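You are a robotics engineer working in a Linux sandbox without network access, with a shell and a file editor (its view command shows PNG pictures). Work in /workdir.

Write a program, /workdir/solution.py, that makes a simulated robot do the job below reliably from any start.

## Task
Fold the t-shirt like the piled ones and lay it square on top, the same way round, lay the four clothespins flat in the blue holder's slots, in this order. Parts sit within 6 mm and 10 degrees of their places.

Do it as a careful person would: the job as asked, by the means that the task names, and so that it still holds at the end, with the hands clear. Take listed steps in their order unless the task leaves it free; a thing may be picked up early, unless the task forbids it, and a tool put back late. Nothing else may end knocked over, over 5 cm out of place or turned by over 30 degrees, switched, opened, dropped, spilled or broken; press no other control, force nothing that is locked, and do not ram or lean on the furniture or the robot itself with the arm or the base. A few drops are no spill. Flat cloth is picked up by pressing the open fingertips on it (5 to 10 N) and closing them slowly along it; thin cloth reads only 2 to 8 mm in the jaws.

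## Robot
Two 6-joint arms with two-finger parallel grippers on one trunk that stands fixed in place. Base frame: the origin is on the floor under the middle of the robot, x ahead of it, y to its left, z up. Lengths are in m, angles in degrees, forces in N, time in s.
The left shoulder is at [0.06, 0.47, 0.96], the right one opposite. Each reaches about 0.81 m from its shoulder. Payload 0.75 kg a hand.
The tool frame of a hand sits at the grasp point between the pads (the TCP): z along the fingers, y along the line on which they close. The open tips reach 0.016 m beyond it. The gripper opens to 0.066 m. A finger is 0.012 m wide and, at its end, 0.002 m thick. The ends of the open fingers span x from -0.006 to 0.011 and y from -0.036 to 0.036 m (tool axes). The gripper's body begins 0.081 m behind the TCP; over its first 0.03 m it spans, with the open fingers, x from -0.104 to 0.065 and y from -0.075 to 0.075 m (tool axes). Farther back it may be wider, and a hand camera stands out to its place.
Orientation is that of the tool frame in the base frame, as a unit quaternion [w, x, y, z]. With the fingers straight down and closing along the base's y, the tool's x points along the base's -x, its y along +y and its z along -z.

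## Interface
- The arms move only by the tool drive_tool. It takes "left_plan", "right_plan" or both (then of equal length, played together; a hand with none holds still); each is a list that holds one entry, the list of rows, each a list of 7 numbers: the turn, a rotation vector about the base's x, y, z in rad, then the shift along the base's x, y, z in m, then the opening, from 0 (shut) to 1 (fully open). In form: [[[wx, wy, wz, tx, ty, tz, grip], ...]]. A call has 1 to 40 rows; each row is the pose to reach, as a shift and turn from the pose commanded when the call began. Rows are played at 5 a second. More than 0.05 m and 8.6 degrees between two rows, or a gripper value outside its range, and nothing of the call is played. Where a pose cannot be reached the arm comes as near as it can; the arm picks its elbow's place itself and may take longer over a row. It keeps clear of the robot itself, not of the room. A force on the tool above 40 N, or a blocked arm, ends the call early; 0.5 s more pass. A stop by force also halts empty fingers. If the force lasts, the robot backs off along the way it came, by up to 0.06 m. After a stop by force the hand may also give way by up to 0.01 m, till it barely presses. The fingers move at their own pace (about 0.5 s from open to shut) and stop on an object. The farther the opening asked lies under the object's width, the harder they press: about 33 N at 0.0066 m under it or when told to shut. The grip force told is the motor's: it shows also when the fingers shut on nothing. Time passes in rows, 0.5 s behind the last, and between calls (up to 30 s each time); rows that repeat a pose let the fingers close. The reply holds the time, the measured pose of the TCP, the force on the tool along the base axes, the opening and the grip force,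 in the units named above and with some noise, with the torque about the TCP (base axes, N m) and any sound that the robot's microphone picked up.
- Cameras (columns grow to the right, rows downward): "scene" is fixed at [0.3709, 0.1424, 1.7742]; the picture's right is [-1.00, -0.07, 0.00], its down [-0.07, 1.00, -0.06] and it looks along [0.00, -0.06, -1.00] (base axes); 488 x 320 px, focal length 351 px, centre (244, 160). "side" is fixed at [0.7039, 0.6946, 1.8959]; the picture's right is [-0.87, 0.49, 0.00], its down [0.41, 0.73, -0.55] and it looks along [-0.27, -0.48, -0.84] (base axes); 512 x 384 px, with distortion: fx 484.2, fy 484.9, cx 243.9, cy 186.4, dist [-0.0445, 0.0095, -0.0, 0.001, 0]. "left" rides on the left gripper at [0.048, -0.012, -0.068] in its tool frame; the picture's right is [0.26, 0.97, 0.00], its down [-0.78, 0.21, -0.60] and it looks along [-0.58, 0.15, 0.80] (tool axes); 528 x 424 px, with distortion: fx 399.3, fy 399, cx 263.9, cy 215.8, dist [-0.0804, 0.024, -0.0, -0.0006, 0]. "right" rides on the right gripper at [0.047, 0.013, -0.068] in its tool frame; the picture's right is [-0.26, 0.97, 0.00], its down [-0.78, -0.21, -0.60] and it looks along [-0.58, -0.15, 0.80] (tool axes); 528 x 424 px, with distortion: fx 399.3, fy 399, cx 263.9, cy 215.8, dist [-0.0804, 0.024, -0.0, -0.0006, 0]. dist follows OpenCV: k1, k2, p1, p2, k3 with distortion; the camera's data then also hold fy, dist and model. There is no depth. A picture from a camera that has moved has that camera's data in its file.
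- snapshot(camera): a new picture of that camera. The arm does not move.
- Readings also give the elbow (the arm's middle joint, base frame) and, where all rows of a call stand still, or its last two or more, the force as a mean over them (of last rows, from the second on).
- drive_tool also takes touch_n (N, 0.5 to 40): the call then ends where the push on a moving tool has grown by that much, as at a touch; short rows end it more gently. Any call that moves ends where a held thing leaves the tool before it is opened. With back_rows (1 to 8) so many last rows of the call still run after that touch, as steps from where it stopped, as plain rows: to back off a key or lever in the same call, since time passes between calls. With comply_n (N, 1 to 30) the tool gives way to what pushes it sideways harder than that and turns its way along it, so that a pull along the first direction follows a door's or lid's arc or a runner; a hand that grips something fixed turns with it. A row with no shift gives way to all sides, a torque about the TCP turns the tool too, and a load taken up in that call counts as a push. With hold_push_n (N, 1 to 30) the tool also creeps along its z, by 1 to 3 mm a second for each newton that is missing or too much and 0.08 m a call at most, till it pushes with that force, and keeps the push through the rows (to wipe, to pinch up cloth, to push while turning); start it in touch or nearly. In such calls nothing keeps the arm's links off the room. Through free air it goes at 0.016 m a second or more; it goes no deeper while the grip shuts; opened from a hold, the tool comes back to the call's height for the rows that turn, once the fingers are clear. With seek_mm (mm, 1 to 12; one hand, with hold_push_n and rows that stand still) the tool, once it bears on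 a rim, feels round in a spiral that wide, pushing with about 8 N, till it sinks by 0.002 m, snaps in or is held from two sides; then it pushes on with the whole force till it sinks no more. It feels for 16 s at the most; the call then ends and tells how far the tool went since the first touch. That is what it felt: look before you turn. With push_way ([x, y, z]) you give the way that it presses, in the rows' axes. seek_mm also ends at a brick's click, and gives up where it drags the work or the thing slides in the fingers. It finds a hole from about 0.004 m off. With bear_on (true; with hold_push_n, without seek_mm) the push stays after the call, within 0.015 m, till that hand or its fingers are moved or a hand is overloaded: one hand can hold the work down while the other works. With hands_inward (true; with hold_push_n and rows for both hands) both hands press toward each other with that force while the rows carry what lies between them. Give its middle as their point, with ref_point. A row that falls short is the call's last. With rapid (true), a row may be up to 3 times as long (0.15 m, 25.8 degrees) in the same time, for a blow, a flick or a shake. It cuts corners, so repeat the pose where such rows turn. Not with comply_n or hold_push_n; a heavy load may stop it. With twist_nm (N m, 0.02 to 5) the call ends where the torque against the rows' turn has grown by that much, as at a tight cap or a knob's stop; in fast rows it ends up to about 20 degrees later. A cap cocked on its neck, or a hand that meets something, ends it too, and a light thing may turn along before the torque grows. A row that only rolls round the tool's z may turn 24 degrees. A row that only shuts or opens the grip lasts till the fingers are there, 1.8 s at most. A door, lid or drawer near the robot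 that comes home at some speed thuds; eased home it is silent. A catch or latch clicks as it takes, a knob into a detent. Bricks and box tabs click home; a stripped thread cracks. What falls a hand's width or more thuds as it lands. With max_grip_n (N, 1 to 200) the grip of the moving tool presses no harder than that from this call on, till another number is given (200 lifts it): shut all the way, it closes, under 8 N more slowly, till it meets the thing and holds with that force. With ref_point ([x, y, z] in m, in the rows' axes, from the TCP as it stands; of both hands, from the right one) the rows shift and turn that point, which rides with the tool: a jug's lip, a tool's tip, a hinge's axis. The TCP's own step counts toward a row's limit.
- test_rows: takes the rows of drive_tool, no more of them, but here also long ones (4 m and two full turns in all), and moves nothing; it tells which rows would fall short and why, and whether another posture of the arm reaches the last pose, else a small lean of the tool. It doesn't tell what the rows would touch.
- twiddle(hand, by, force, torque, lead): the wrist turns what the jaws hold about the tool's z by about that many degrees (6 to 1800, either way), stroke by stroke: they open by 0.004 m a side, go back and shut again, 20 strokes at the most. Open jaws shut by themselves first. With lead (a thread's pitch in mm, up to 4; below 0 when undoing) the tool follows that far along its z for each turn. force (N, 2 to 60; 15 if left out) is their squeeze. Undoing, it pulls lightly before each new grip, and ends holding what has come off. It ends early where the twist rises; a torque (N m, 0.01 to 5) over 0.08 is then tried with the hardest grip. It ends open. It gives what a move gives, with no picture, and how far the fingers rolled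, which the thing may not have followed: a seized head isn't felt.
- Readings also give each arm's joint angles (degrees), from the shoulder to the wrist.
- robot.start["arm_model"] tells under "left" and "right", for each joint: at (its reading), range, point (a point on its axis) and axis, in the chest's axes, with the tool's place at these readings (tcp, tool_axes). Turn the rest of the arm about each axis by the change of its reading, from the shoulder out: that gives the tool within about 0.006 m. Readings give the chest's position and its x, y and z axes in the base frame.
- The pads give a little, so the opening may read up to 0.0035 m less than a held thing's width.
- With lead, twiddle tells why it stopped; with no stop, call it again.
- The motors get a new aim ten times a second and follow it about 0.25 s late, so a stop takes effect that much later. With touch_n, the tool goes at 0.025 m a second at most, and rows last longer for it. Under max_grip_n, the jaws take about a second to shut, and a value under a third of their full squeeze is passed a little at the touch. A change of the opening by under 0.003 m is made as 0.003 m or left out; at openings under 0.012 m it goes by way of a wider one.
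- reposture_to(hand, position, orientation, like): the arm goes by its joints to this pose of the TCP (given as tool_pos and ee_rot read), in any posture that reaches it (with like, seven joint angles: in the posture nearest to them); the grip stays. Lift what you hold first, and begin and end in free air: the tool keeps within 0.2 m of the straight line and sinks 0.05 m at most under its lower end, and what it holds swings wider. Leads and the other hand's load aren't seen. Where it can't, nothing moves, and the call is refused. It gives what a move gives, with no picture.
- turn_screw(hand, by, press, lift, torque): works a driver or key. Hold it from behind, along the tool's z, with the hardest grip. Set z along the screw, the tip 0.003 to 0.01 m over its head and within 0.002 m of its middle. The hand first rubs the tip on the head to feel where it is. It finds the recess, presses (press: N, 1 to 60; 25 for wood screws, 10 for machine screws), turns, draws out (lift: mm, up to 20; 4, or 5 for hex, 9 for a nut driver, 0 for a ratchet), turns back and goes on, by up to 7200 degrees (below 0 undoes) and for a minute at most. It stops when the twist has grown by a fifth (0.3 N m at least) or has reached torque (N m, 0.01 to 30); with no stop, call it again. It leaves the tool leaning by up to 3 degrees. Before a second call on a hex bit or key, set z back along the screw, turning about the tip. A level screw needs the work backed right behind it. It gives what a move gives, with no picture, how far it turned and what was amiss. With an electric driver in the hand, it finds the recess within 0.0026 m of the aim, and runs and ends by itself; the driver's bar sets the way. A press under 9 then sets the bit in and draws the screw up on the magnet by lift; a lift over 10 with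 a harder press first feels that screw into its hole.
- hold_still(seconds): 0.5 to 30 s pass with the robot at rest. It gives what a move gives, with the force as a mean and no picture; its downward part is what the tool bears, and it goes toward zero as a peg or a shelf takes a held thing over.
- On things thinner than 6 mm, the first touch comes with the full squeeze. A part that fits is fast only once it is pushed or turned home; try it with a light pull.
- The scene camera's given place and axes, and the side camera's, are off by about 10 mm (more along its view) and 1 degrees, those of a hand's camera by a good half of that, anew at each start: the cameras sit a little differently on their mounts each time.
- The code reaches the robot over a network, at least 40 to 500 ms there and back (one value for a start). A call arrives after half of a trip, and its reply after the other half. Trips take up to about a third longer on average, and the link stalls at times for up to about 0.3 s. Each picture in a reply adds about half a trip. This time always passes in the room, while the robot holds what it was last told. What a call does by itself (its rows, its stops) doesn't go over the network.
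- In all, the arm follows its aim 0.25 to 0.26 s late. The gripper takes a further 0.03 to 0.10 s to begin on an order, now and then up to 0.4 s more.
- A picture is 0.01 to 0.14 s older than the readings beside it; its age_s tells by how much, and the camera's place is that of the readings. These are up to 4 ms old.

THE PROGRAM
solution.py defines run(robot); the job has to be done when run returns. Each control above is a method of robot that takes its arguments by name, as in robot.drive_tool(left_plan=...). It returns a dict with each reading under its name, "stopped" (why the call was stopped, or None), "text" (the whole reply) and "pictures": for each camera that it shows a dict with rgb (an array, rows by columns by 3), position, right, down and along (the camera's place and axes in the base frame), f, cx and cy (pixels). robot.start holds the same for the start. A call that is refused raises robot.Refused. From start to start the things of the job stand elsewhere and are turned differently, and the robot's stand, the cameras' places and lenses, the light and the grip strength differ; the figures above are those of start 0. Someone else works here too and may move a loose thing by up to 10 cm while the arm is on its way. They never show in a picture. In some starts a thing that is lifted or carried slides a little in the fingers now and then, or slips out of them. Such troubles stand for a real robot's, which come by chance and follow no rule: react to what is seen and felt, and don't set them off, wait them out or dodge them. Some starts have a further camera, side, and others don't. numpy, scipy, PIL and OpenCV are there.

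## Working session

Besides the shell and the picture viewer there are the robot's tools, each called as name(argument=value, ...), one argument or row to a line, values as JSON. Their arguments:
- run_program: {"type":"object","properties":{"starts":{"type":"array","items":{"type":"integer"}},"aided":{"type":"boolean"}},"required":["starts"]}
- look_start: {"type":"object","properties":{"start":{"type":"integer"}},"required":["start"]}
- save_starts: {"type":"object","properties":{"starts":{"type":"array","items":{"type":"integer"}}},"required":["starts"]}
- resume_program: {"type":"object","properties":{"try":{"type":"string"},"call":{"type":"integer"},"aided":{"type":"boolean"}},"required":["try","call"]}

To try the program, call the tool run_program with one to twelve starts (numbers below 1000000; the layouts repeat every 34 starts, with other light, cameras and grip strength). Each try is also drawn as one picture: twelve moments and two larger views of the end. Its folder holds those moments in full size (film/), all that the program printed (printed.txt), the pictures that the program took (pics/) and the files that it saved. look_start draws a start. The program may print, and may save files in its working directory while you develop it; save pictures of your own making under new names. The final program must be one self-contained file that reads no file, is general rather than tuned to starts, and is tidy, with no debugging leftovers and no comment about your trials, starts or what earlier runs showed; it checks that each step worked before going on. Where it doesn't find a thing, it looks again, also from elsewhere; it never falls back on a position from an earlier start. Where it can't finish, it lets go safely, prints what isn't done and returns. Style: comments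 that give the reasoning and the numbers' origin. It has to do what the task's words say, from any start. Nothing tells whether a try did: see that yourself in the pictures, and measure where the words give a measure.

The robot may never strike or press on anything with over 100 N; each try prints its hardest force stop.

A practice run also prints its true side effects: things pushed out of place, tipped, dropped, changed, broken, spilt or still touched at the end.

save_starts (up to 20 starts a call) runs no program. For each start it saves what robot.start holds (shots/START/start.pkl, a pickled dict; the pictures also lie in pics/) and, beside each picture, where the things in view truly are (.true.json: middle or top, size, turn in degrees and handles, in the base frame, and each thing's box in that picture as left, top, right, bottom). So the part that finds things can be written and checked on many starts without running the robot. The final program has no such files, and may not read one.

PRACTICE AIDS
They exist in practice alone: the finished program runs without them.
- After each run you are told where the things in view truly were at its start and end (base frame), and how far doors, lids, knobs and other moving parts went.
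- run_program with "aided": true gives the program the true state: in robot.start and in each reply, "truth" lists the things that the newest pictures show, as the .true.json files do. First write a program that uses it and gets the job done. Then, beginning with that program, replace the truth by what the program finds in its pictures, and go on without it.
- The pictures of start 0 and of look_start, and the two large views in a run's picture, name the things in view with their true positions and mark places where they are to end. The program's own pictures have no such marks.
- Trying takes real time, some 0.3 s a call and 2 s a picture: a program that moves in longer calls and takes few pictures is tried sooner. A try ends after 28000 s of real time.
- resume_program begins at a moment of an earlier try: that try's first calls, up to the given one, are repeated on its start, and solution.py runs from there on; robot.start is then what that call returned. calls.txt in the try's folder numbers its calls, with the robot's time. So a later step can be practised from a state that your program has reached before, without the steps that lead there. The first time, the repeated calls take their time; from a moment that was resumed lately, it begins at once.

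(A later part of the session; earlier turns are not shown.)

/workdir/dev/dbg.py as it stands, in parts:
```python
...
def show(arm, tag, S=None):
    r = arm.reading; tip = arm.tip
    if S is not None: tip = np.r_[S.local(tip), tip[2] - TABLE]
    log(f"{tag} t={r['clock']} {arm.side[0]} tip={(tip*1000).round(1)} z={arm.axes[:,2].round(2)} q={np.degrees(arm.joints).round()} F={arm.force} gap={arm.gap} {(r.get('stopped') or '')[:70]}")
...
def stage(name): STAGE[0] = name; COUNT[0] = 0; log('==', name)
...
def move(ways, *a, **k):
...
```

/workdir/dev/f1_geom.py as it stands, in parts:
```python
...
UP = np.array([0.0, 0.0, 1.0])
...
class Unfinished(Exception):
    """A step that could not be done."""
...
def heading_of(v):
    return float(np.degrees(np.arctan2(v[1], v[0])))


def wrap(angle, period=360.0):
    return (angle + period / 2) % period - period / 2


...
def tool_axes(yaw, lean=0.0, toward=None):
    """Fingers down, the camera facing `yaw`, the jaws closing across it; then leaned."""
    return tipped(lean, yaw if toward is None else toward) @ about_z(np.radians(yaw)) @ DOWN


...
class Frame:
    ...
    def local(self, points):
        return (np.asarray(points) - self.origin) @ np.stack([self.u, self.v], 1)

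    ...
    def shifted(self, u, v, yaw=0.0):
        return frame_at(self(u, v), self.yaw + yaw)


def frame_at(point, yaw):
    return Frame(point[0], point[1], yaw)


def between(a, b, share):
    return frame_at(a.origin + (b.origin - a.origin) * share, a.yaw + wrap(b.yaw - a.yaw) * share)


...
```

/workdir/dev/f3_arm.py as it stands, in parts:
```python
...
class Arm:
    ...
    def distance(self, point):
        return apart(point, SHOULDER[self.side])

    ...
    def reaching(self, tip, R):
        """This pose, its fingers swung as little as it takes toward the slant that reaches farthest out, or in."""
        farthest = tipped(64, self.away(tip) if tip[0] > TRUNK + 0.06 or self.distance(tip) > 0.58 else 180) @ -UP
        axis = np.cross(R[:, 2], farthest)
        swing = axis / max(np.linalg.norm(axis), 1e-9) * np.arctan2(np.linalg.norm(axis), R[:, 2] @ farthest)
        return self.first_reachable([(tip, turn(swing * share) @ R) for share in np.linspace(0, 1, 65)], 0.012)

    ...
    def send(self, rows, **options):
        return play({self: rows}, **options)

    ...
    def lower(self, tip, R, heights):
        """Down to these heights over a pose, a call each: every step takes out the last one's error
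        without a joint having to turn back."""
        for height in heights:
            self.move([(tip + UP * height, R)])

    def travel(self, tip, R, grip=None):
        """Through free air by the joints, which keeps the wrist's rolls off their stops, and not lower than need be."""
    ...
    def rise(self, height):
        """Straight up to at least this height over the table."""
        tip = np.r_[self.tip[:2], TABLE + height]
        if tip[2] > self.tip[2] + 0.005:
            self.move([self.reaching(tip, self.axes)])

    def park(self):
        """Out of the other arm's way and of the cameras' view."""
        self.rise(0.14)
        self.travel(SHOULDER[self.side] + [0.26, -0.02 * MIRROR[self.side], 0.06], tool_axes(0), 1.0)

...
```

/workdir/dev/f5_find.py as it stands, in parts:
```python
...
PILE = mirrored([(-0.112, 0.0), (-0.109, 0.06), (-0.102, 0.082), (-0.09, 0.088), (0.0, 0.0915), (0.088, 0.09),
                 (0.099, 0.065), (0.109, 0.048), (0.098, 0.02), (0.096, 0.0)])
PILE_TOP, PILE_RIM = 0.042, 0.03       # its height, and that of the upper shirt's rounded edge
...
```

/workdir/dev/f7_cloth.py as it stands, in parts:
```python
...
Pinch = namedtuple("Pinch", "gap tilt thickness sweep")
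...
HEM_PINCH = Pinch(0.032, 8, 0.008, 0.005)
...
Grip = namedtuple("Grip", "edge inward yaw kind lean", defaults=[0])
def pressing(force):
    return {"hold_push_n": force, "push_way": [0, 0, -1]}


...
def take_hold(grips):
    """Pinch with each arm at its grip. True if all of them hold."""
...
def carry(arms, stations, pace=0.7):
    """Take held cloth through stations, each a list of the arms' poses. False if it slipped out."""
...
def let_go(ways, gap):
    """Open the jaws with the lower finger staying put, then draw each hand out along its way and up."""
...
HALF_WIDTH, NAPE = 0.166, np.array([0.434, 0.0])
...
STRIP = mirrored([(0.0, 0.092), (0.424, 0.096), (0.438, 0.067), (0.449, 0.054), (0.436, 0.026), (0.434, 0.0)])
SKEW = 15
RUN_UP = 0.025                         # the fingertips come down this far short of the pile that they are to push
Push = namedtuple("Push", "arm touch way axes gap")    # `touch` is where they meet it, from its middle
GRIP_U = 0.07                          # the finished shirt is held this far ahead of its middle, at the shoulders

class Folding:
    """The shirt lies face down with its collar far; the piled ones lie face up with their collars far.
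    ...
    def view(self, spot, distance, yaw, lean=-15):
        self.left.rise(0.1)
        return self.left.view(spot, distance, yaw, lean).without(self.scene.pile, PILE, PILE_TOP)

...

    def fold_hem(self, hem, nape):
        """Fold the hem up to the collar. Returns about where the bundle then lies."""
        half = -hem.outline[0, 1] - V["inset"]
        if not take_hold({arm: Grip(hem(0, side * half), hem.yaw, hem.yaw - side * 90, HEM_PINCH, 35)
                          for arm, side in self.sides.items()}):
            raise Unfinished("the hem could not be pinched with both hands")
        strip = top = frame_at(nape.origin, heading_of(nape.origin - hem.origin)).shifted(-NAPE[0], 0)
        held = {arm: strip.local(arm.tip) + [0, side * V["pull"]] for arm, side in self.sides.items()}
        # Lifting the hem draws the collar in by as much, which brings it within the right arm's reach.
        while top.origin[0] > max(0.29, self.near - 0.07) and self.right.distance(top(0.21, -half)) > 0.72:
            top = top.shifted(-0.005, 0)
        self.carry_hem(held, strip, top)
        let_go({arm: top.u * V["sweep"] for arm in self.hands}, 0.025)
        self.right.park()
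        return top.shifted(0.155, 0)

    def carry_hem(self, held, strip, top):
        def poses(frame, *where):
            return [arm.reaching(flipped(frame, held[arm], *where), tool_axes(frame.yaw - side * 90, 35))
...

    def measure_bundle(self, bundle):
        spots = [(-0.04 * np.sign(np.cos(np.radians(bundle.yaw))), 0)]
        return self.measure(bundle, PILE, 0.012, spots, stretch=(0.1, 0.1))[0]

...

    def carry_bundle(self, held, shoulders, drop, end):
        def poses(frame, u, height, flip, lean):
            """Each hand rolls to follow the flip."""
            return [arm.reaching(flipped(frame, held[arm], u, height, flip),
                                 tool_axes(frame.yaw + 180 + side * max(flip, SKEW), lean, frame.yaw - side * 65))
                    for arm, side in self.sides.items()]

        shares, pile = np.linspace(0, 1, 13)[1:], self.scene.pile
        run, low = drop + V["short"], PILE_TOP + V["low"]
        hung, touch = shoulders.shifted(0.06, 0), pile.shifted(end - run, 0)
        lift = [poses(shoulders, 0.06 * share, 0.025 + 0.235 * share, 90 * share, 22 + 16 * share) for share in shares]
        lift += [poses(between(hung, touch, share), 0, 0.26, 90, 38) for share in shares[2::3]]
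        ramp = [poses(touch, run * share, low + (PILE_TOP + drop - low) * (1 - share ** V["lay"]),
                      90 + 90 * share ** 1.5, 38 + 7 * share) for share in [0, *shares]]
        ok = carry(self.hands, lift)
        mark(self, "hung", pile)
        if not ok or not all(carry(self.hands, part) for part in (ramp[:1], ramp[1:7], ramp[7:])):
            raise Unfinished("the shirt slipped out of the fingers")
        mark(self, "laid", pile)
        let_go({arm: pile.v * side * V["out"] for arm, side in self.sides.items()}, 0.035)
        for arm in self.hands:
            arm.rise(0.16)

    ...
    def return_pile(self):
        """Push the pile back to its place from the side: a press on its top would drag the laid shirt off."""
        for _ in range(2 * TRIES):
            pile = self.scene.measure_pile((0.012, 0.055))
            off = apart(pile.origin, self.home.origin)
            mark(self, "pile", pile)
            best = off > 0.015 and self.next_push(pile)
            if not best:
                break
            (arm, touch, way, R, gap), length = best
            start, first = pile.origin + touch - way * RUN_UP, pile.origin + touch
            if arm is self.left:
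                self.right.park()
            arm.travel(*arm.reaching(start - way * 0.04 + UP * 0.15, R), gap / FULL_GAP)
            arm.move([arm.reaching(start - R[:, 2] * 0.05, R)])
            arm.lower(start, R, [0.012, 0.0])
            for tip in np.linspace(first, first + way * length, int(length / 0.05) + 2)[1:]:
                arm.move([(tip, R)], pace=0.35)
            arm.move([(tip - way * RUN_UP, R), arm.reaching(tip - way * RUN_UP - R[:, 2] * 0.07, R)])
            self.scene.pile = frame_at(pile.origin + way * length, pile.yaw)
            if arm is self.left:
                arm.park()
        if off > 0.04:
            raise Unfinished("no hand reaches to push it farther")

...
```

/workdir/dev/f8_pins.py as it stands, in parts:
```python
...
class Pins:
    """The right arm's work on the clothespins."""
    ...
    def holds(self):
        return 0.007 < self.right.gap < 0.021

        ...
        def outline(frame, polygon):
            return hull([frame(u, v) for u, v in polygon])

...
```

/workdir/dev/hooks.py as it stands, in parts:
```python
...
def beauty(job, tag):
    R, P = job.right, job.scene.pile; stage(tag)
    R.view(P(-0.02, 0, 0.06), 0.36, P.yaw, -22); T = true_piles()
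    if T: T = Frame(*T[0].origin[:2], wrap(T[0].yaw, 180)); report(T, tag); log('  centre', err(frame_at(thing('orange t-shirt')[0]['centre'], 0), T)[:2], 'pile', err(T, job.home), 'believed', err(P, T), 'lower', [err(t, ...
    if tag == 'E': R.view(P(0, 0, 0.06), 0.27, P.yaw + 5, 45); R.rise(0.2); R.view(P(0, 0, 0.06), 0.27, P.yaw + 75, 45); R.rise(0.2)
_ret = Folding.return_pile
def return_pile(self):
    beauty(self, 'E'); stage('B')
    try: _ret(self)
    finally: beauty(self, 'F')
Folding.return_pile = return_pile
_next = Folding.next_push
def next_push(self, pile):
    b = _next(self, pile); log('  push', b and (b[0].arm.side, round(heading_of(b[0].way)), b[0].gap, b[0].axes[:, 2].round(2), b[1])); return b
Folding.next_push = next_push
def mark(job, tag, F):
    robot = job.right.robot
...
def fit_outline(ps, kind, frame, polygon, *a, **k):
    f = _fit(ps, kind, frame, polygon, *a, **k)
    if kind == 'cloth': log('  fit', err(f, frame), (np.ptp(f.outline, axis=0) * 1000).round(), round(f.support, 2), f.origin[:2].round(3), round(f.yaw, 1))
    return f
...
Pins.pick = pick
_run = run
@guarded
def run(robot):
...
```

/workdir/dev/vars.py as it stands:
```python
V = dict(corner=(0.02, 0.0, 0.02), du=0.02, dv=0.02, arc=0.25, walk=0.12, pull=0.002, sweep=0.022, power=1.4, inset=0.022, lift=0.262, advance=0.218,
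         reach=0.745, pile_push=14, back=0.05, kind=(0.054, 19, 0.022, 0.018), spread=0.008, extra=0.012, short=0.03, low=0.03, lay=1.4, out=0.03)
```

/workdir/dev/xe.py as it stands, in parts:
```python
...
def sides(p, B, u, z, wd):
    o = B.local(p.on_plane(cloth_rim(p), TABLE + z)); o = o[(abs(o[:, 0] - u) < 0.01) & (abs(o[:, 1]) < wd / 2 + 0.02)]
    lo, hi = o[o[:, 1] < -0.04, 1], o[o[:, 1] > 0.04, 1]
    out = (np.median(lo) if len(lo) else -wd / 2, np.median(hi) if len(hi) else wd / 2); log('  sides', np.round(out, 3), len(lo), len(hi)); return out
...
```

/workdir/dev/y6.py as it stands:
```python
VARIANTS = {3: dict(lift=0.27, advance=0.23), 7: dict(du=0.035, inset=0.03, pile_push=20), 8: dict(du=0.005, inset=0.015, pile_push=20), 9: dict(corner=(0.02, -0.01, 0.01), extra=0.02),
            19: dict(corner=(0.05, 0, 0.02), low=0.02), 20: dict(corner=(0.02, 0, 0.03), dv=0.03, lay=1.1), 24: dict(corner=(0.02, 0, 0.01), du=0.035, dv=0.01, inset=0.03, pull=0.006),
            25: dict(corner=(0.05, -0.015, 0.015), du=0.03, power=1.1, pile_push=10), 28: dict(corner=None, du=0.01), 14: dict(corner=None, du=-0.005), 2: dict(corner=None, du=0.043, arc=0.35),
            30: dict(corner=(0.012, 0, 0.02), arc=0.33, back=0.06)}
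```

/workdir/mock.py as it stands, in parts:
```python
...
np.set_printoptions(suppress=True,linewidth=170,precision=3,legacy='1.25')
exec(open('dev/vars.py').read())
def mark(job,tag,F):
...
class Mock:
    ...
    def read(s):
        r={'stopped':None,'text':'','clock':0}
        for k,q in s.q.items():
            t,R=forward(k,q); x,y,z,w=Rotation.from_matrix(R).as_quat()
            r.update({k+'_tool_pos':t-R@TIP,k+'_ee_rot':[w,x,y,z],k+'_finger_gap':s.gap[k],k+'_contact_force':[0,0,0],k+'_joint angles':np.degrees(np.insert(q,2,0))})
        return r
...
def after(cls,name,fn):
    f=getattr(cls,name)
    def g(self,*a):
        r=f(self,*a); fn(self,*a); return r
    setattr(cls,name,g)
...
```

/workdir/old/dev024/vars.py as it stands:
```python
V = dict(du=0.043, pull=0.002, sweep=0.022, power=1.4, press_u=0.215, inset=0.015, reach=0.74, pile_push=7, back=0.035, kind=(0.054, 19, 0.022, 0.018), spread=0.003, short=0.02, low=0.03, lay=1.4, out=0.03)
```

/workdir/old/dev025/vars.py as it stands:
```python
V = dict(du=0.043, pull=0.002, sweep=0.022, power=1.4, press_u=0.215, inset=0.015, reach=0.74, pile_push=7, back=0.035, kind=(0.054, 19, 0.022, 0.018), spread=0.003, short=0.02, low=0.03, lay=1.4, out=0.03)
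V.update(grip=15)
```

View /workdir/runs/027_start3/film.png

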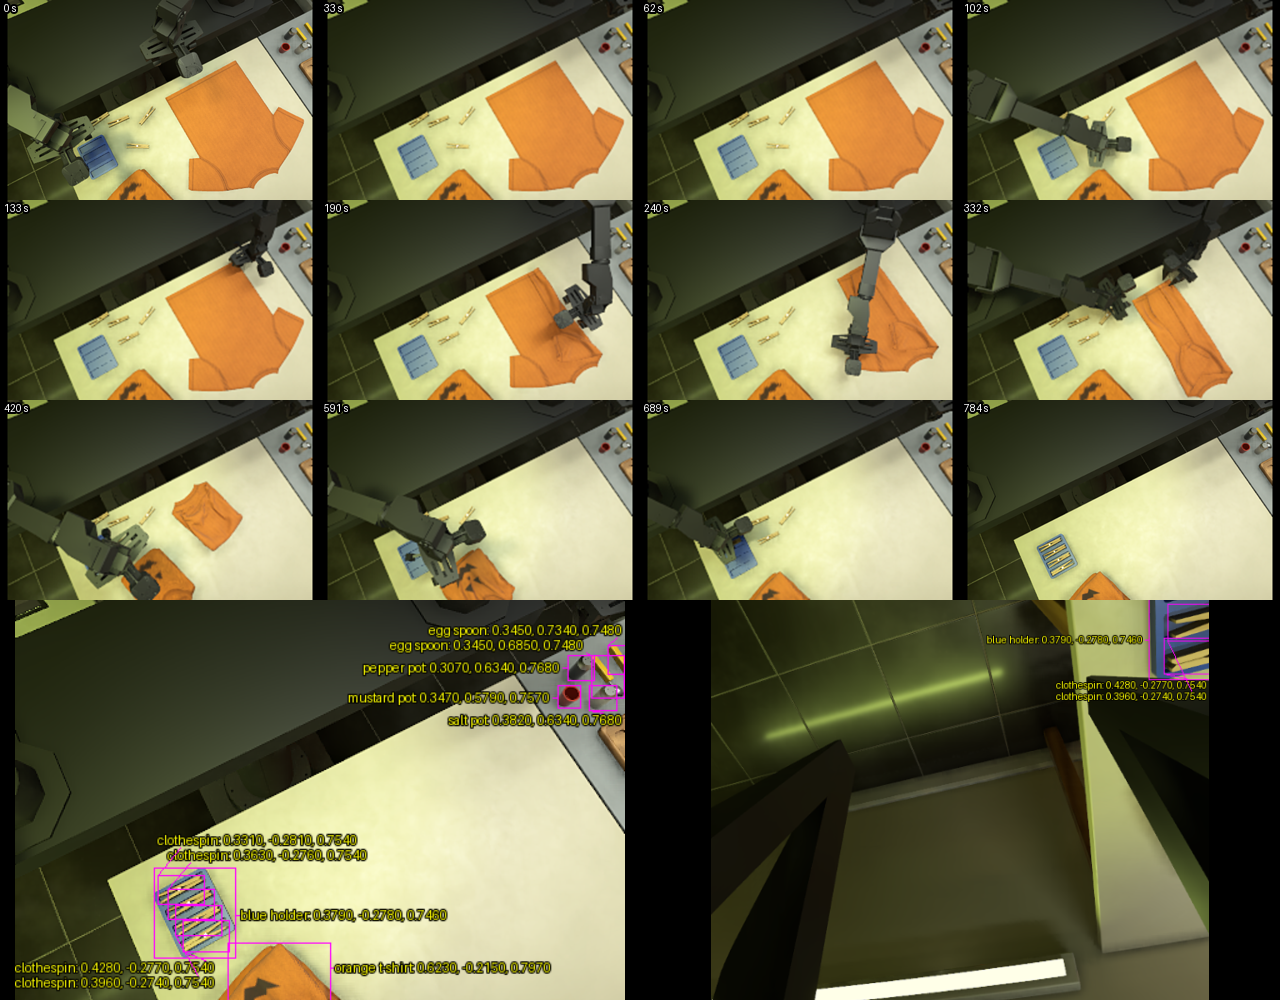

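```bash
cd /workdir; cp -r dev old/dev027
cat dev/f2_cam.py | sed -n 1,160p
```

```text
# ---------------------------------------------------------------- pictures

class Picture:
    """An image with its lens and the camera's place and axes (right, down, along)."""

    def __init__(self, data):
        self.rgb = data["rgb"]
        self.K = np.array([[data["f"], 0, data["cx"]], [0, data.get("fy", data["f"]), data["cy"]], [0, 0, 1]])
        self.dist = np.array(data.get("dist", np.zeros(5)), float)
        self.place = np.array(data["position"], float)
        self.axes = Rotation.from_matrix(np.stack([data["right"], data["down"], data["along"]], 1)).as_matrix()
        self.hidden = np.zeros(self.rgb.shape[:2], bool)       # what the fingers cover

    def rays(self, pixels):
        """Rays through pixels, in the camera's own axes."""
        if not len(pixels):
            return np.zeros((0, 3))
        flat = cv2.undistortPoints(np.asarray(pixels, float).reshape(-1, 1, 2), self.K, self.dist).reshape(-1, 2)
        return np.c_[flat, np.ones(len(flat))]

    def pixels(self, points):
        seen = (np.asarray(points) - self.place) @ self.axes
        depth = np.maximum(seen[..., 2], 1e-3)
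        x, y = seen[..., 0] / depth, seen[..., 1] / depth
        k1, k2, p1, p2, k3 = self.dist
        r2 = np.minimum(x * x + y * y, 1.5)            # the polynomial folds back far outside the frame
        gain = 1 + k1 * r2 + k2 * r2 ** 2 + k3 * r2 ** 3
        x, y = (x * gain + 2 * p1 * x * y + p2 * (r2 + 2 * x * x),
                y * gain + 2 * p2 * x * y + p1 * (r2 + 2 * y * y))
        return np.clip(np.stack([x, y], -1) * self.K.diagonal()[:2] + self.K[:2, 2], -1e4, 1e4)

    def on_plane(self, pixels, z):
        return meet_plane(self.place, self.rays(pixels) @ self.axes.T, z)

    def sample(self, image, points):
        """What an image of this picture's size shows at a grid of points; 0 outside it."""
        at = self.pixels(points).astype(np.float32)
        return cv2.remap(image.astype(np.float32), at[..., 0], at[..., 1], cv2.INTER_LINEAR)

    def without(self, frame, polygon, height):
        """This picture, with an upright prism in it counted as hidden."""
        corners = self.pixels(np.array([frame(u, v, h) for u, v in polygon for h in (0, height)]))
        mask = cv2.fillConvexPoly(np.zeros(self.hidden.shape, np.uint8), cv2.convexHull(corners.astype(np.int32)), 1)
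        self.hidden = self.hidden | grown(mask, 9)
        return self

    @cached_property
    def kinds(self):
        """Masks of cloth, holder, wood and bare table.

        Ratios of colours keep their values in shadow. In redness, cloth gives over 0.15, the table
        under 0.03 and a pin 0.06 to 0.1 more than the table round it. Only the holder is more blue
        than red; where it glares, it is still 0.15 bluer than the table.
        """
        r, g, b = cv2.split(cv2.GaussianBlur(self.rgb.astype(np.float32), (0, 0), 0.8))
        redness, blueness = (r - g) / (r + g + 30), (b - r) / (b + r + 30)
        cloth, table = (redness > 0.125) & (r > 50), (redness < 0.07) & (g > 50) & (blueness < 0.05)
        usual_red, usual_blue = (np.median(tint[table]) if table.any() else 0.0 for tint in (redness, blueness))
        holder = opened((blueness > 0.05) | ((blueness > usual_blue + 0.15) & (b > 90)), 3)
        holder = ~opened(~holder, 51)                          # with the pins that lie in it
        table &= ~holder
        around = cv2.morphologyEx(cv2.blur(redness, (5, 5)), cv2.MORPH_OPEN, np.ones((71, 71)))    # wider than a pin
        wood = (redness > np.clip(around, usual_red - 0.04, usual_red) + 0.042) & (r > 25)
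        wood &= ~grown(opened(redness > 0.17, 9), 9)           # cloth, with its blurred edge
        kinds = {"cloth": cloth, "holder": holder, "wood": wood, "table": table}
        return {kind: opened(mask, 3) & ~self.hidden for kind, mask in kinds.items()}

    def rim(self, kind):
        """Pixels along the line where a kind of thing meets bare table."""
        by_table = grown(self.kinds["table"], 7)
        by_table[:2], by_table[-2:], by_table[:, :2], by_table[:, -2:] = 0, 0, 0, 0
        found = [np.zeros((0, 2))]
        for contour in contours(self.kinds[kind], 150):
            along = np.roll(contour, -3, 0) - np.roll(contour, 3, 0)
            along = along / np.maximum(np.linalg.norm(along, axis=1), 1e-6)[:, None]
            # A contour runs through a thing's last pixels, about half a pixel inside its edge.
            edge = contour + 0.4 * np.c_[-along[:, 1], along[:, 0]]
            found.append(edge[by_table[contour[:, 1], contour[:, 0]]])
        return np.concatenate(found)

    def cloth_edge(self, near, inward, height):
        """The point on a line through `near` where bare table gives way to cloth, or None if that does not show."""
        line, u = frame_at(near, inward), np.arange(-0.035, 0.035, 0.0005)
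        points = line(u[:, None, None], np.linspace(-0.006, 0.006, 7)[:, None], height)
        cloth, table = (self.sample(self.kinds[kind], points).mean(1) > 0.5 for kind in ("cloth", "table"))
        first = cloth.argmax()
        if cloth[first] and table[max(first - 24, 0):first].any():     # up to 12 mm of deep shadow may lie between
            return line(u[first], 0)


def meet_plane(place, rays, z):
    return place + rays * ((z - place[2]) / np.minimum(rays[:, 2], -1e-3))[:, None]


def grown(mask, size):
    return cv2.dilate(mask.astype(np.uint8), np.ones((size, size), np.uint8)) > 0


def opened(mask, size):
    return cv2.morphologyEx(mask.astype(np.uint8), cv2.MORPH_OPEN, np.ones((size, size), np.uint8)) > 0


def contours(mask, least_area):
    found = cv2.findContours(mask.astype(np.uint8), cv2.RETR_EXTERNAL, cv2.CHAIN_APPROX_NONE)[0]
    return [contour[:, 0] for contour in found if cv2.contourArea(contour) > least_area]


def thinned(points, most):
    return points[np.linspace(0, len(points) - 1, min(most, len(points))).astype(int)]


# The last 30 mm of a finger as the hand camera sees it (tool frame, y counted from the pad).
FINGER = np.array([[0.0134, 0.0144, -0.014], [0.008, -0.0002, 0.016],
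                   [-0.0021, -0.0003, 0.016], [-0.0125, 0.0023, -0.014]])


def finger_mask(picture, mount, gap):
    """The pixels that the fingers cover: their edges run on straight to the picture's border."""
    mask = np.zeros(picture.rgb.shape[:2], np.uint8)
    for side in (-1, 1):
        seen = ((FINGER + [0, gap / 2, 0]) * [1, side, 1] - mount[0]) @ mount[1]
        corners = picture.pixels(picture.place + seen @ picture.axes.T)
        corners[[0, 3]] += 12 * (corners[[0, 3]] - corners[[1, 2]])
        cv2.fillPoly(mask, [corners.astype(np.int32)], 1)
    return grown(mask, 9)


def fit_mount(picture, place, axes, gap):
    """The hand camera's true place and axes in the tool frame, from the dark fingers' outline.

    Also gives how many outline pixels lie within 1.5 px of the fitted fingers.
    """
    value = cv2.GaussianBlur(picture.rgb.max(2).astype(np.float32), (0, 0), 0.8)
    high, low = cv2.dilate(value, np.ones((9, 9))), cv2.erode(value, np.ones((9, 9)))
    dark = (value < 75) | ((high - low > 70) & (value < (high + low) / 2) & (low < 60))
    rim = np.concatenate(contours(opened(dark, 3), 3000) + [np.zeros((0, 2), int)])
    rim = rim[(high[rim[:, 1], rim[:, 0]] > 110) & (rim.min(1) > 3) & (rim[:, 0] < value.shape[1] - 4)]
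    if len(rim) < 100:
        return place, axes, 0
    seen, focal = picture.rays(rim)[:, :2], picture.K[0, 0]

    def view(x, points):
        p = (points - place - x[:3]) @ turn(x[3:]) @ axes
        return p[:, :2] / p[:, 2:]

    def misses(x, seen):
        both = np.array([signed_distance(seen, view(x, (FINGER + [0, gap / 2, 0]) * [1, s, 1])[::-s])
                         for s in (-1, 1)])
        return both[abs(both).argmin(0), np.arange(len(seen))] * focal

    x = np.zeros(6)
    for gate, scale in ((60, 10), (25, 5), (10, 2), (4, 1)):
        tips = view(x, np.array([[0, -gap / 2, TIP[2]], [0, gap / 2, TIP[2]]]))
        near = np.linalg.norm(seen[:, None] - tips, axis=-1).min(1) * focal < 85
        used = seen[near & (abs(misses(x, seen)) < gate)]
        # Two fingertips fix the camera's place far better than its turn, which is held back.
        x = least_squares(lambda x: np.r_[misses(x, used), x[:3] / 0.005, x[3:] / 0.003], x,
                          loss="soft_l1", f_scale=scale, x_scale=0.005).x
    return place + x[:3], turn(x[3:]) @ axes, int((abs(misses(x, used)) < 1.5).sum())
```

```bash
cd /workdir; python3 - <<'E'
s=open('dev/f7_cloth.py').read()
a=s.index("    def fold_hem(self"); b=s.index("    def measure_bundle(self")
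s=s[:a]+'''    def grip_end(self, end, half, kind):
        """Pinch an end of the cloth, this far to either side of its middle. Returns where across it each hand holds."""
        if not take_hold({arm: Grip(end(0, side * half), end.yaw, end.yaw - side * 90, kind, APART_LEAN)
                          for arm, side in self.sides.items()}):
            raise Unfinished("it could not be pinched with both hands")
        return {arm: end.local(arm.tip)[1] for arm in self.hands}

    def carry_end(self, held, stations):
        """Take a held end through stations of a frame, a distance along it and a height."""
        poses = [[arm.reaching(frame(u, held[arm], height), tool_axes(frame.yaw - side * 90, APART_LEAN))
                  for arm, side in self.sides.items()] for frame, u, height in stations]
        if not carry(self.hands, poses):
            raise Unfinished("it slipped out of the fingers")

    def fold_hem(self, hem, nape):
        """Fold the hem up to the collar. Returns about where the bundle then lies."""
        half = -hem.outline[0, 1] - V["inset"]
        held = self.grip_end(hem, half, HEM_PINCH)
        held = {arm: held[arm] + side * V["pull"] for arm, side in self.sides.items()}
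        strip = top = frame_at(hem.origin, heading_of(nape.origin - hem.origin))
        # Lifting the hem draws the collar in by as much, which brings it within the right arm's reach.
        while top.origin[0] > max(0.29, self.near - 0.07) and self.right.distance(top(0.22, -half)) > 0.72:
            top = top.shifted(-0.005, 0)
        lift = V["lift"]
        self.carry_end(held, [(between(strip, top, share), 0, 0.012 + (lift - 0.012) * share) for share in SHARES])
        mark(self, "top", top)
        self.carry_end(held, [(top, V["advance"] * share, 0.03 + (lift - 0.03) * (1 - share ** V["power"])) for share in SHARES])
        mark(self, "down", top)
        let_go({arm: top.u * V["sweep"] for arm in self.hands}, 0.025)
        self.right.park()
        return top.shifted(0.16, 0)

'''+s[b:]
s=s.replace('''        self.right.park()
        bundle = self.measure_bundle(bundle)
        (fold, _)''','''        self.right.park()
        if V["pinch"] == "end":
            return self.lay_by_end(bundle)
        bundle = self.measure_bundle(bundle)
        (fold, _)''')
s=s.replace('''    def carry_bundle(self''','''    def lay_by_end(self, bundle):
        picture = self.view(bundle(0.075, 0), 0.34, wrap(bundle.yaw, 180) - 10)
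        nape = fit_outline([picture], "cloth", bundle.shifted(0.1, 0), STRIP - NAPE, [0.007], gate=0.04, reach=0.13, stretch=(0, 0.05))
        shoulders, pile = nape.shifted(0, 0, 180), self.scene.pile
        held = self.grip_end(shoulders, V["half"], Pinch(*V["kind"]))
        held = {arm: held[arm] + side * V["spread"] for arm, side in self.sides.items()}
        drop, low = V["drop"], PILE_TOP + V["low"]
        run = drop + V["short"]
        hung, touch = shoulders.shifted(0.08, 0), pile.shifted(V["end"] - run, 0)
        self.carry_end(held, [(shoulders, 0.03 + 0.05 * share, 0.025 + 0.235 * share) for share in SHARES]
                       + [(between(hung, touch, share), 0, 0.26) for share in SHARES[2::3]])
        mark(self, "hung", pile)
        ramp = [(touch, run * share, low + (PILE_TOP + drop - low) * (1 - share ** V["lay"])) for share in [0, *SHARES]]
        for part in (ramp[:1], ramp[1:7], ramp[7:]):
            self.carry_end(held, part)
        mark(self, "laid", pile)
        let_go({arm: pile.u * V["out"] for arm in self.hands}, V["open"])
        for arm in self.hands:
            arm.rise(0.16)

    def carry_bundle(self''')
s=s.replace('''for arm, side in self.sides.items()}, 0.035)''','''for arm, side in self.sides.items()}, V["open"])''')
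s=s.replace('''SKEW = 15
''','''SKEW = 15
APART_LEAN = 35                        # two hands that work side by side lean apart by this much
SHARES = np.linspace(0, 1, 13)[1:]
''')
s=s.replace('''            arm.lower(start, R, [0.012, 0.0])
            for tip in np.linspace(first, first + way * length, int(length / 0.05) + 2)[1:]:
                arm.move([(tip, R)], pace=0.35)
''','''            arm.lower(start, R, [0.012, 0.0, -0.003])
            # On a rising line the fingertips' friction eases the pile off the table instead of jamming it there.
            for tip in np.linspace(first, first + way * length + UP * 0.006, int(length / 0.05) + 2)[1:]:
                if not arm.move([(tip, R)], pace=0.35, touch_n=25):
                    break
''')
open('dev/f7_cloth.py','w').write(s)
h=open('dev/hooks.py').read()
h=h.replace('''    beauty(self, 'E'); stage('B')
''','''    beauty(self, 'E')
    if V['pat']:
        stage('A'); R, P = self.right, self.scene.pile
        for u, v in V['pat']:
            spot = P(u, v); Rr = R.reaching(spot + UP * 0.05, tool_axes(P.yaw))[1]
            R.rise(0.12); R.travel(spot + UP * 0.12, Rr, 1.0); R.lower(spot, Rr, [0.08, 0.06]); R.send([[0] * 6 + [1]] * 8, **pressing(8)); show(R, 'pat', P)
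        R.rise(0.16); beauty(self, 'G')
    stage('B')
''').replace("if tag == 'E':","if tag in 'EG':")
h=h.replace("_run = run\n","Pins.fill_holder = (lambda f: lambda self: V['pins'] and f(self))(Pins.fill_holder)\n_run = run\n")
open('dev/hooks.py','w').write(h)
open('dev/vars.py','w').write('''V = dict(corner=(0.02, 0.0, 0.02), du=0.005, dv=0.02, arc=0.25, walk=0.12, pull=0.002, sweep=0.022, power=1.4, inset=0.015, lift=0.245, advance=0.215,
         reach=0.745, pile_push=14, back=0.05, pinch='end', kind=(0.06, 14, 0.016, 0.02), half=0.072, spread=0.006, extra=0.005, short=0.03, low=0.025, lay=1.4, out=0.028,
         drop=0.19, end=0.075, open=0.05, pat=None, pins=False)
''')
open('dev/y6.py','w').write('''PAT = [(-0.09, 0.05), (-0.09, -0.05), (-0.03, 0.0)]
SIDE = dict(pinch='side', spread=0.008, low=0.03)
VARIANTS = {2: dict(pat=PAT), 3: dict(spread=0.012), 7: dict(kind=(0.066, 14, 0.018, 0.025), du=0.0), 8: dict(kind=(0.05, 14, 0.014, 0.015), advance=0.228, pat=PAT),
            9: dict(kind=(0.06, 14, 0.016, 0.03)), 14: dict(kind=(0.06, 14, 0.016, 0.008), corner=(0.02, 0, 0.028)), 19: dict(SIDE, kind=(0.054, 19, 0.022, 0.018), pat=PAT),
            20: dict(SIDE, kind=(0.044, 12, 0.014, 0.018), du=0.0), 24: dict(SIDE, kind=(0.04, 20, 0.018, 0.008), inset=0.012), 25: dict(half=0.064, du=-0.005, inset=0.012),
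            28: dict(kind=(0.06, 20, 0.02, 0.02), out=0.035, short=0.01), 30: dict(low=0.015, advance=0.205, lay=1.1)}
''')
E
python3 build.py f dbg vars hooks y6; cat mockall.sh; timeout 550 python3 mock.py 2 7 19 28 2>&1 | tail -20
```

```text
(python3 mock.py $(seq 0 16) & python3 mock.py $(seq 17 33); wait) | sort -n | cut -c1-200
Traceback (most recent call last):
  File "/workdir/mock.py", line 83, in <module>
    after(Folding,'carry_hem',lambda self,h,st,top: setattr(M,'cloth',(top.shifted(.155,0),PILE)))
    ~~~~~^^^^^^^^^^^^^^^^^^^^^^^^^^^^^^^^^^^^^^^^^^^^^^^^^^^^^^^^^^^^^^^^^^^^^^^^^^^^^^^^^^^^^^^^^
  File "/workdir/mock.py", line 73, in after
    f=getattr(cls,name)
AttributeError: type object 'Folding' has no attribute 'carry_hem'. Did you mean: 'carry_end'?
```

```bash
cd /workdir; cat mock.py
```

```text
"""mock.py layouts.. : runs the final parts on an ideal robot with flat drawn things; reports joint limits and clearances"""
import sys,glob,pickle,traceback,os
for f in sorted(glob.glob('dev/f[1-9]*.py')): exec(open(f).read())
import lay
np.set_printoptions(suppress=True,linewidth=170,precision=3,legacy='1.25')
exec(open('dev/vars.py').read())
def mark(job,tag,F):
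    pass
ST=pickle.load(open('shots/0/start.pkl','rb'))
BODY=np.array([[x,y,z] for x in np.linspace(-.104,.065,9) for y in np.linspace(-.075,.075,7) for z in(-.081,-.111) if abs(x)<.035 or abs(y)<.035])-TIP
class Mock:
    def __init__(s,l):
        s.start=ST; s.q={k:np.radians(ST[k+'_joint angles'])[[0,1,3,4,5,6]] for k in SHOULDER}; s.cmd={k:forward(k,s.q[k]) for k in SHOULDER}
        s.gap={k:.066 for k in SHOULDER}; s.cloth=(l['S'],SHIRT); s.pile=l['P']; s.holder=frame_at(l['holder'][0]['centre'],l['holder'][0]['yaw'])
        s.pins=[frame_at(t['centre'],t['yaw']) for t in l['pins']]; s.held=None; s.stage='C'; s.worst={}; s.calls=s.pics=s.rows=0
        s.mount={}
        for k in SHOULDER:
            p=Picture(ST['pictures'][k]); w,x,y,z=ST[k+'_ee_rot']; R=Rotation.from_quat([x,y,z,w]).as_matrix(); s.mount[k]=R.T@(p.place-ST[k+'_tool_pos']),R.T@p.axes
    def note(s,key,v):
        k=(s.stage,key); s.worst[k]=max(s.worst.get(k,-9e9),v)
    def read(s):
        r={'stopped':None,'text':'','clock':0}
        for k,q in s.q.items():
            t,R=forward(k,q); x,y,z,w=Rotation.from_matrix(R).as_quat()
            r.update({k+'_tool_pos':t-R@TIP,k+'_ee_rot':[w,x,y,z],k+'_finger_gap':s.gap[k],k+'_contact_force':[0,0,0],k+'_joint angles':np.degrees(np.insert(q,2,0))})
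        return r
    def drive_tool(s,left_plan=None,right_plan=None,**o):
        s.calls+=1; plans={k:np.array(p[0]) for k,p in(('left',left_plan),('right',right_plan)) if p}; n=len(next(iter(plans.values()))); assert n<=40; s.rows+=n; c0=dict(s.cmd)
        for i in range(n):
            for k,rows in plans.items():
                row=rows[i]; prev=rows[i-1] if i else np.zeros(7); assert 0<=row[6]<=1,row
                assert np.linalg.norm(row[3:6]-prev[3:6])<=.05 and np.degrees(np.linalg.norm(rotvec(turn(row[:3])@turn(prev[:3]).T)))<=8.6
                t0,R0=c0[k]; R=turn(row[:3])@R0; t=t0-R0@TIP+row[3:6]+R@TIP; s.cmd[k]=t,R
                g=inverse(k,t,R,s.q[k]); q=np.clip(s.q[k],g-DEAD_BAND,g+DEAD_BAND); step=np.degrees(abs(q-s.q[k]).max()); s.q[k]=q; d=np.degrees(q); t,R=forward(k,q); K=k[0]
                if abs(d[5])>170: s.note(K+'J7',abs(d[5]))
                if d[1]>70: s.note(K+'J2',d[1])
                if abs(d[3])>150: s.note(K+'J5',abs(d[3]))
                if abs(d[4])>110: s.note(K+'J6',abs(d[4]))
                if step>22: s.note(K+'step',step)
                if np.linalg.norm(t-s.cmd[k][0])>.02: s.note(K+'short',np.linalg.norm(t-s.cmd[k][0])*1000)
                B=t+BODY@R.T; low=B[:,2].min()-TABLE
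                if low<.015: s.note(K+'low',-low*1000)
                if t[0]<.255 and t[2]<.9: s.note(K+'near',-t[0]*1000)
                if row[6]<.02 and s.gap[k]>.02 or (row[6]<.02 and s.gap[k]>0.0136):
                    p=nearest(s.pins,t,.012) if k=='right' and t[2]<.76 else None
                    if p: s.held=p; s.pins.remove(p); s.rel=(R.T@(p.origin-t),R.T@p.u); s.gap[k]=.0135
                    else: s.gap[k]=.004
                elif row[6]>=.02:
                    s.gap[k]=row[6]*.066
                    if k=='right' and s.held: s.pins.append(frame_at(t+R@s.rel[0],heading_of(R@s.rel[1]))); s.held=None
            (tl,Rl),(tr,Rr)=(forward(k,s.q[k]) for k in('left','right'))
            if np.linalg.norm(tl-tr)<.35:
                G=BODY
                dd=np.linalg.norm((tl+G@Rl.T)[:,None]-(tr+G@Rr.T),axis=-1).min()
                if dd<.03: s.note('hands',-dd*1000)
        if os.environ.get('Q')==s.stage: print(n,*[np.degrees(s.q[k]).round().astype(int) for k in plans],*[forward(k,s.q[k])[0].round(2) for k in plans])
        return s.read()
    def snapshot(s,camera):
        s.pics+=1; d=dict(ST['pictures'][camera])
        if camera!='scene':
            t,R=forward(camera,s.q[camera]); A=R@s.mount[camera][1]; d.update(position=t+R@(s.mount[camera][0]-TIP),right=A[:,0],down=A[:,1],along=A[:,2])
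        p=Picture(d); im=np.zeros_like(p.rgb)+np.uint8([190,190,140])
        def draw(F,P,h,c):
            pts=np.concatenate([np.linspace(a,b,12) for a,b in zip(P,np.roll(P,-1,0))]); W=F(pts[:,:1],pts[:,1:],h)
            if ((W-p.place)@p.axes[:,2]).min()>.02: cv2.fillPoly(im,[(p.pixels(W)*16).astype(np.int32)],c,cv2.LINE_AA,4)
        draw(*s.cloth,.003,(200,110,40)); draw(s.pile,PILE,.03,(200,110,40))
        for h in(.001,.013): draw(s.holder,HOLDER,h,(40,70,140))
        for q in s.pins: draw(q,PIN,.008 if apart(q.origin,s.holder.origin)>.07 else .014,(190,155,90))
        if camera!='scene':
            m=cv2.erode(finger_mask(p,s.mount[camera],s.gap[camera]).astype(np.uint8),np.ones((9,9),np.uint8)); im[m>0]=20
        d['rgb']=im; s.last=im; return {**s.read(),'pictures':{camera:d}}
def after(cls,name,fn):
    f=getattr(cls,name)
    def g(self,*a):
        r=f(self,*a); fn(self,*a); return r
    setattr(cls,name,g)
after(Folding,'tuck_side',lambda self,sh,side: setattr(M,'cloth',(M.cloth[0],HALF_FOLDED if side>0 else STRIP)))
_slide=slide
def slide(arm,st,*a):
    _slide(arm,st,*a)
    if arm.side=='right': M.pile=frame_at(M.pile.origin+st[-1].origin-st[0].origin,M.pile.yaw); return
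    F,P=M.cloth; M.cloth=st[-1].shifted(*st[0].local(F.origin),F.yaw-st[0].yaw),P
after(Folding,'carry_hem',lambda self,h,st,top: setattr(M,'cloth',(top.shifted(.155,0),PILE)))
after(Folding,'carry_bundle',lambda self,*a: setattr(M,'cloth',(Frame(2,2,0),PILE)))
def staged(cls,name,tag):
    f=getattr(cls,name)
    def g(self,*a):
        M.stage=tag if isinstance(tag,str) else tag(*a); return f(self,*a)
    setattr(cls,name,g)
for n,t in dict(fold_side=lambda s,side:'L' if side>0 else 'R',bring_in_right_cuff='D',bring_in_strip='W',fold_hem='H',turn_round='T',bring_in_pile='M',lay_on_pile='Y',return_pile='B').items(): staged(Folding,n,t)
_mp=Scene.measure_pile
def mp(self,*a):
    if M.stage=='B': M.pile=self.pile; M.trace.append(round(apart(self.pile.origin,M.home.origin)*1000))
    return _mp(self,*a)
Scene.measure_pile=mp
LL=lay.layouts()
for k in map(int,sys.argv[1:]) if sys.argv[1:] else range(34):
    l=LL[k]
    if l['P'] is None or len(l['pins'])<4 or not l['holder']: print(k,'incomplete'); continue
    M=Mock(l); rd=M.read(); L,R=Arm(M,'left',rd),Arm(M,'right',rd); info=[]
    M.trace=[]; M.home=l['P']
    try:
        if os.environ.get('FULL'):
            S=survey_shirt(M,L,R); M.stage='S'; sc=Scene(R,S)
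        else:
            L.mount,R.mount=M.mount['left'],M.mount['right']; sc=Scene.__new__(Scene); vars(sc).update(right=R,shirt=l['S'],pile=l['P'],holder=M.holder,loose=list(M.pins)); R.park(); L.park()
        F,K=Folding(L,R,sc),Pins(R,sc); before=list(M.pins); P=sc.pile
        M.stage='K'; K.clear_away(F.work_areas()); R.park(); info+=['parked',sum(p not in before for p in M.pins),'in',[round(c*1000) for p in M.pins if (c:=min(signed_distance(np.array([p(u,0)[:2] for u in(-.045,0,.045)]),a).min() for a in F.work_areas()))<0],'y',round(F.strip_place.origin[1],2)]
        if os.environ.get('KONLY'): raise Unfinished
        if os.environ.get('BONLY'): sc.pile=F.laying_place(); M.cloth=(Frame(2,2,0),PILE)
        else: F.fold_and_lay(); stand_clear([L,R])
        F.return_pile()
        if os.environ.get('FULL'): M.stage='P'; K.fill_holder(); R.park()
    except Unfinished as e: info.append(str(e))
    except Exception as e: info.append(traceback.format_exc()[-500:]); cv2.imwrite('pics/a.png',M.last[...,::-1])
    print(k,*info,M.trace,M.calls,M.pics,M.rows,{a+':'+b:round(v) for (a,b),v in M.worst.items()},flush=True)
```

```bash
cd /workdir; python3 - <<'E'
s=open('mock.py').read()
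s=s.replace("""after(Folding,'carry_hem',lambda self,h,st,top: setattr(M,'cloth',(top.shifted(.155,0),PILE)))
after(Folding,'carry_bundle',""","""_fh=Folding.fold_hem
def fh(self,*a):
    b=_fh(self,*a); M.cloth=(b,PILE); return b
Folding.fold_hem=fh
after(Folding,'lay_on_pile',""")
open('mock.py','w').write(s)
E
time bash mockall.sh
```

```text
0 parked 2 in [] y 0.17 [71, 3] 280 47 1585 {'Y:lstep': 28, 'Y:lJ5': 178, 'Y:lJ7': 176}
1 parked 2 in [] y 0.16 [153, 5] 288 47 1652 {'M:rJ6': 110, 'Y:lstep': 24, 'Y:lJ5': 182, 'B:rJ6': 110}
2 parked 2 in [-3] y 0.16 [121, 50, 5] 299 49 1748 {'Y:lstep': 25, 'Y:lJ5': 176}
3 parked 1 in [] y 0.16 [104, 6] 269 45 1611 {'Y:lstep': 23, 'Y:lJ5': 169}
4 parked 3 in [] y 0.16 [141, 7] 305 49 1744 {'Y:lstep': 25, 'Y:lJ5': 168}
5 parked 2 in [] y 0.16 [103, 2] 287 47 1650 {'K:rnear': -249, 'Y:lstep': 23, 'Y:lJ5': 181}
6 parked 1 in [] y 0.16 [130, 3] 255 43 1557 {'M:rJ6': 112, 'Y:rJ6': 110, 'Y:lstep': 23, 'Y:lJ5': 168, 'B:rJ6': 112}
7 parked 1 in [-1] y 0.16 [205, 155, 4] 281 47 1710 {'Y:lstep': 25, 'Y:lJ5': 167}
8 parked 1 in [] y 0.16 [170, 1] 270 45 1611 {'Y:lstep': 23, 'Y:lJ5': 166}
9 parked 2 in [] y 0.16 [45, 4] 281 47 1625 {'K:rnear': -250, 'L:lnear': -233, 'D:lnear': -233, 'R:lnear': -232, 'W:lnear': -234, 'M:rJ6': 114, 'Y:lstep': 23, 'Y:lJ5': 166, 'B:rJ6': 114}
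10 parked 1 in [] y 0.16 [67, 3] 268 45 1624 {'Y:lstep': 23, 'Y:lJ5': 171}
11 incomplete
12 parked 1 in [] y 0.16 [127, 5] 269 45 1622 {'M:rJ6': 110, 'Y:lstep': 23, 'Y:lJ5': 167, 'B:rJ6': 110}
13 parked 2 in [] y 0.16 [72, 2] 282 47 1635 {'K:rnear': -254, 'Y:lstep': 23, 'Y:lJ5': 183}
14 parked 2 in [] y 0.16 [149, 130, 6] 298 49 1761 {'Y:lstep': 24, 'Y:lJ5': 182}
15 parked 2 in [-3] y 0.16 [136, 3] 286 47 1645 {'Y:lstep': 23, 'Y:lJ5': 183}
16 parked 2 in [] y 0.16 [85, 6] 280 47 1635 {'Y:lstep': 23, 'Y:lJ5': 165}
17 parked 0 in [] y 0.16 [112, 5] 250 43 1553 {'Y:lstep': 23, 'Y:lJ5': 173}
18 parked 2 in [] y 0.16 [81, 1] 281 47 1693 {'K:rnear': -247, 'L:lnear': -251, 'D:lnear': -251, 'R:lnear': -250, 'W:lnear': -252, 'Y:lstep': 23, 'Y:lJ5': 182}
19 parked 2 in [] y 0.16 [121, 106, 5] 314 51 1863 {'W:lJ6': 111, 'Y:lstep': 32, 'Y:lJ5': 171}
20 parked 2 in [] y 0.16 [139, 95, 57, 15] 295 49 1787 {'Y:lstep': 23, 'Y:lJ5': 172}
21 parked 3 in [] y 0.16 [122, 100, 6] 310 51 1752 {'Y:lstep': 23, 'Y:lJ5': 173}
22 parked 3 in [] y 0.16 [148, 102, 96, 85, 74, 12] 437 69 2498 {'W:lJ2': 70, 'Y:lstep': 32, 'Y:lJ5': 182}
23 parked 2 in [] y 0.16 [157, 125, 90, 50, 3] 319 53 1944 {'Y:lstep': 25, 'Y:lJ5': 169}
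24 parked 2 in [] y 0.16 [63, 1] 282 47 1638 {'M:rJ6': 112, 'Y:lstep': 23, 'Y:lJ5': 165, 'B:rJ6': 111, 'B:lstep': 24}
25 parked 1 in [] y 0.16 [177, 2] 269 45 1626 {'Y:lstep': 23, 'Y:lJ5': 168}
26 parked 3 in [] y 0.16 [20, 1] 297 49 1650 {'T:lJ6': 110, 'Y:lstep': 23, 'Y:lJ5': 173}
27 parked 3 in [] y 0.16 [32, 1] 299 49 1683 {'Y:lstep': 23, 'Y:lJ5': 173}
28 parked 1 in [-12] y 0.16 [156, 150, 84, 36] 290 49 1741 {'Y:lstep': 24, 'Y:lJ5': 182}
29 incomplete
30 parked 1 in [] y 0.16 [89, 1] 263 45 1572 {'Y:lstep': 23, 'Y:lJ5': 183}
31 parked 4 in [] y 0.16 [149, 103, 1] 335 53 1861 {'Y:lstep': 24, 'Y:lJ5': 173}
32 parked 2 in [] y 0.16 [199, 193, 121, 10] 311 51 1874 {'Y:lstep': 25, 'Y:lJ5': 182}
33 parked 1 in [] y 0.16 [103, 3] 256 43 1542 {'L:lnear': -219, 'D:lnear': -219, 'R:lnear': -218, 'W:lnear': -218, 'Y:lstep': 23, 'Y:lJ5': 182, 'B:lstep': 49}
real	2m51.388s
user	4m55.723s
sys	0m12.606s
```

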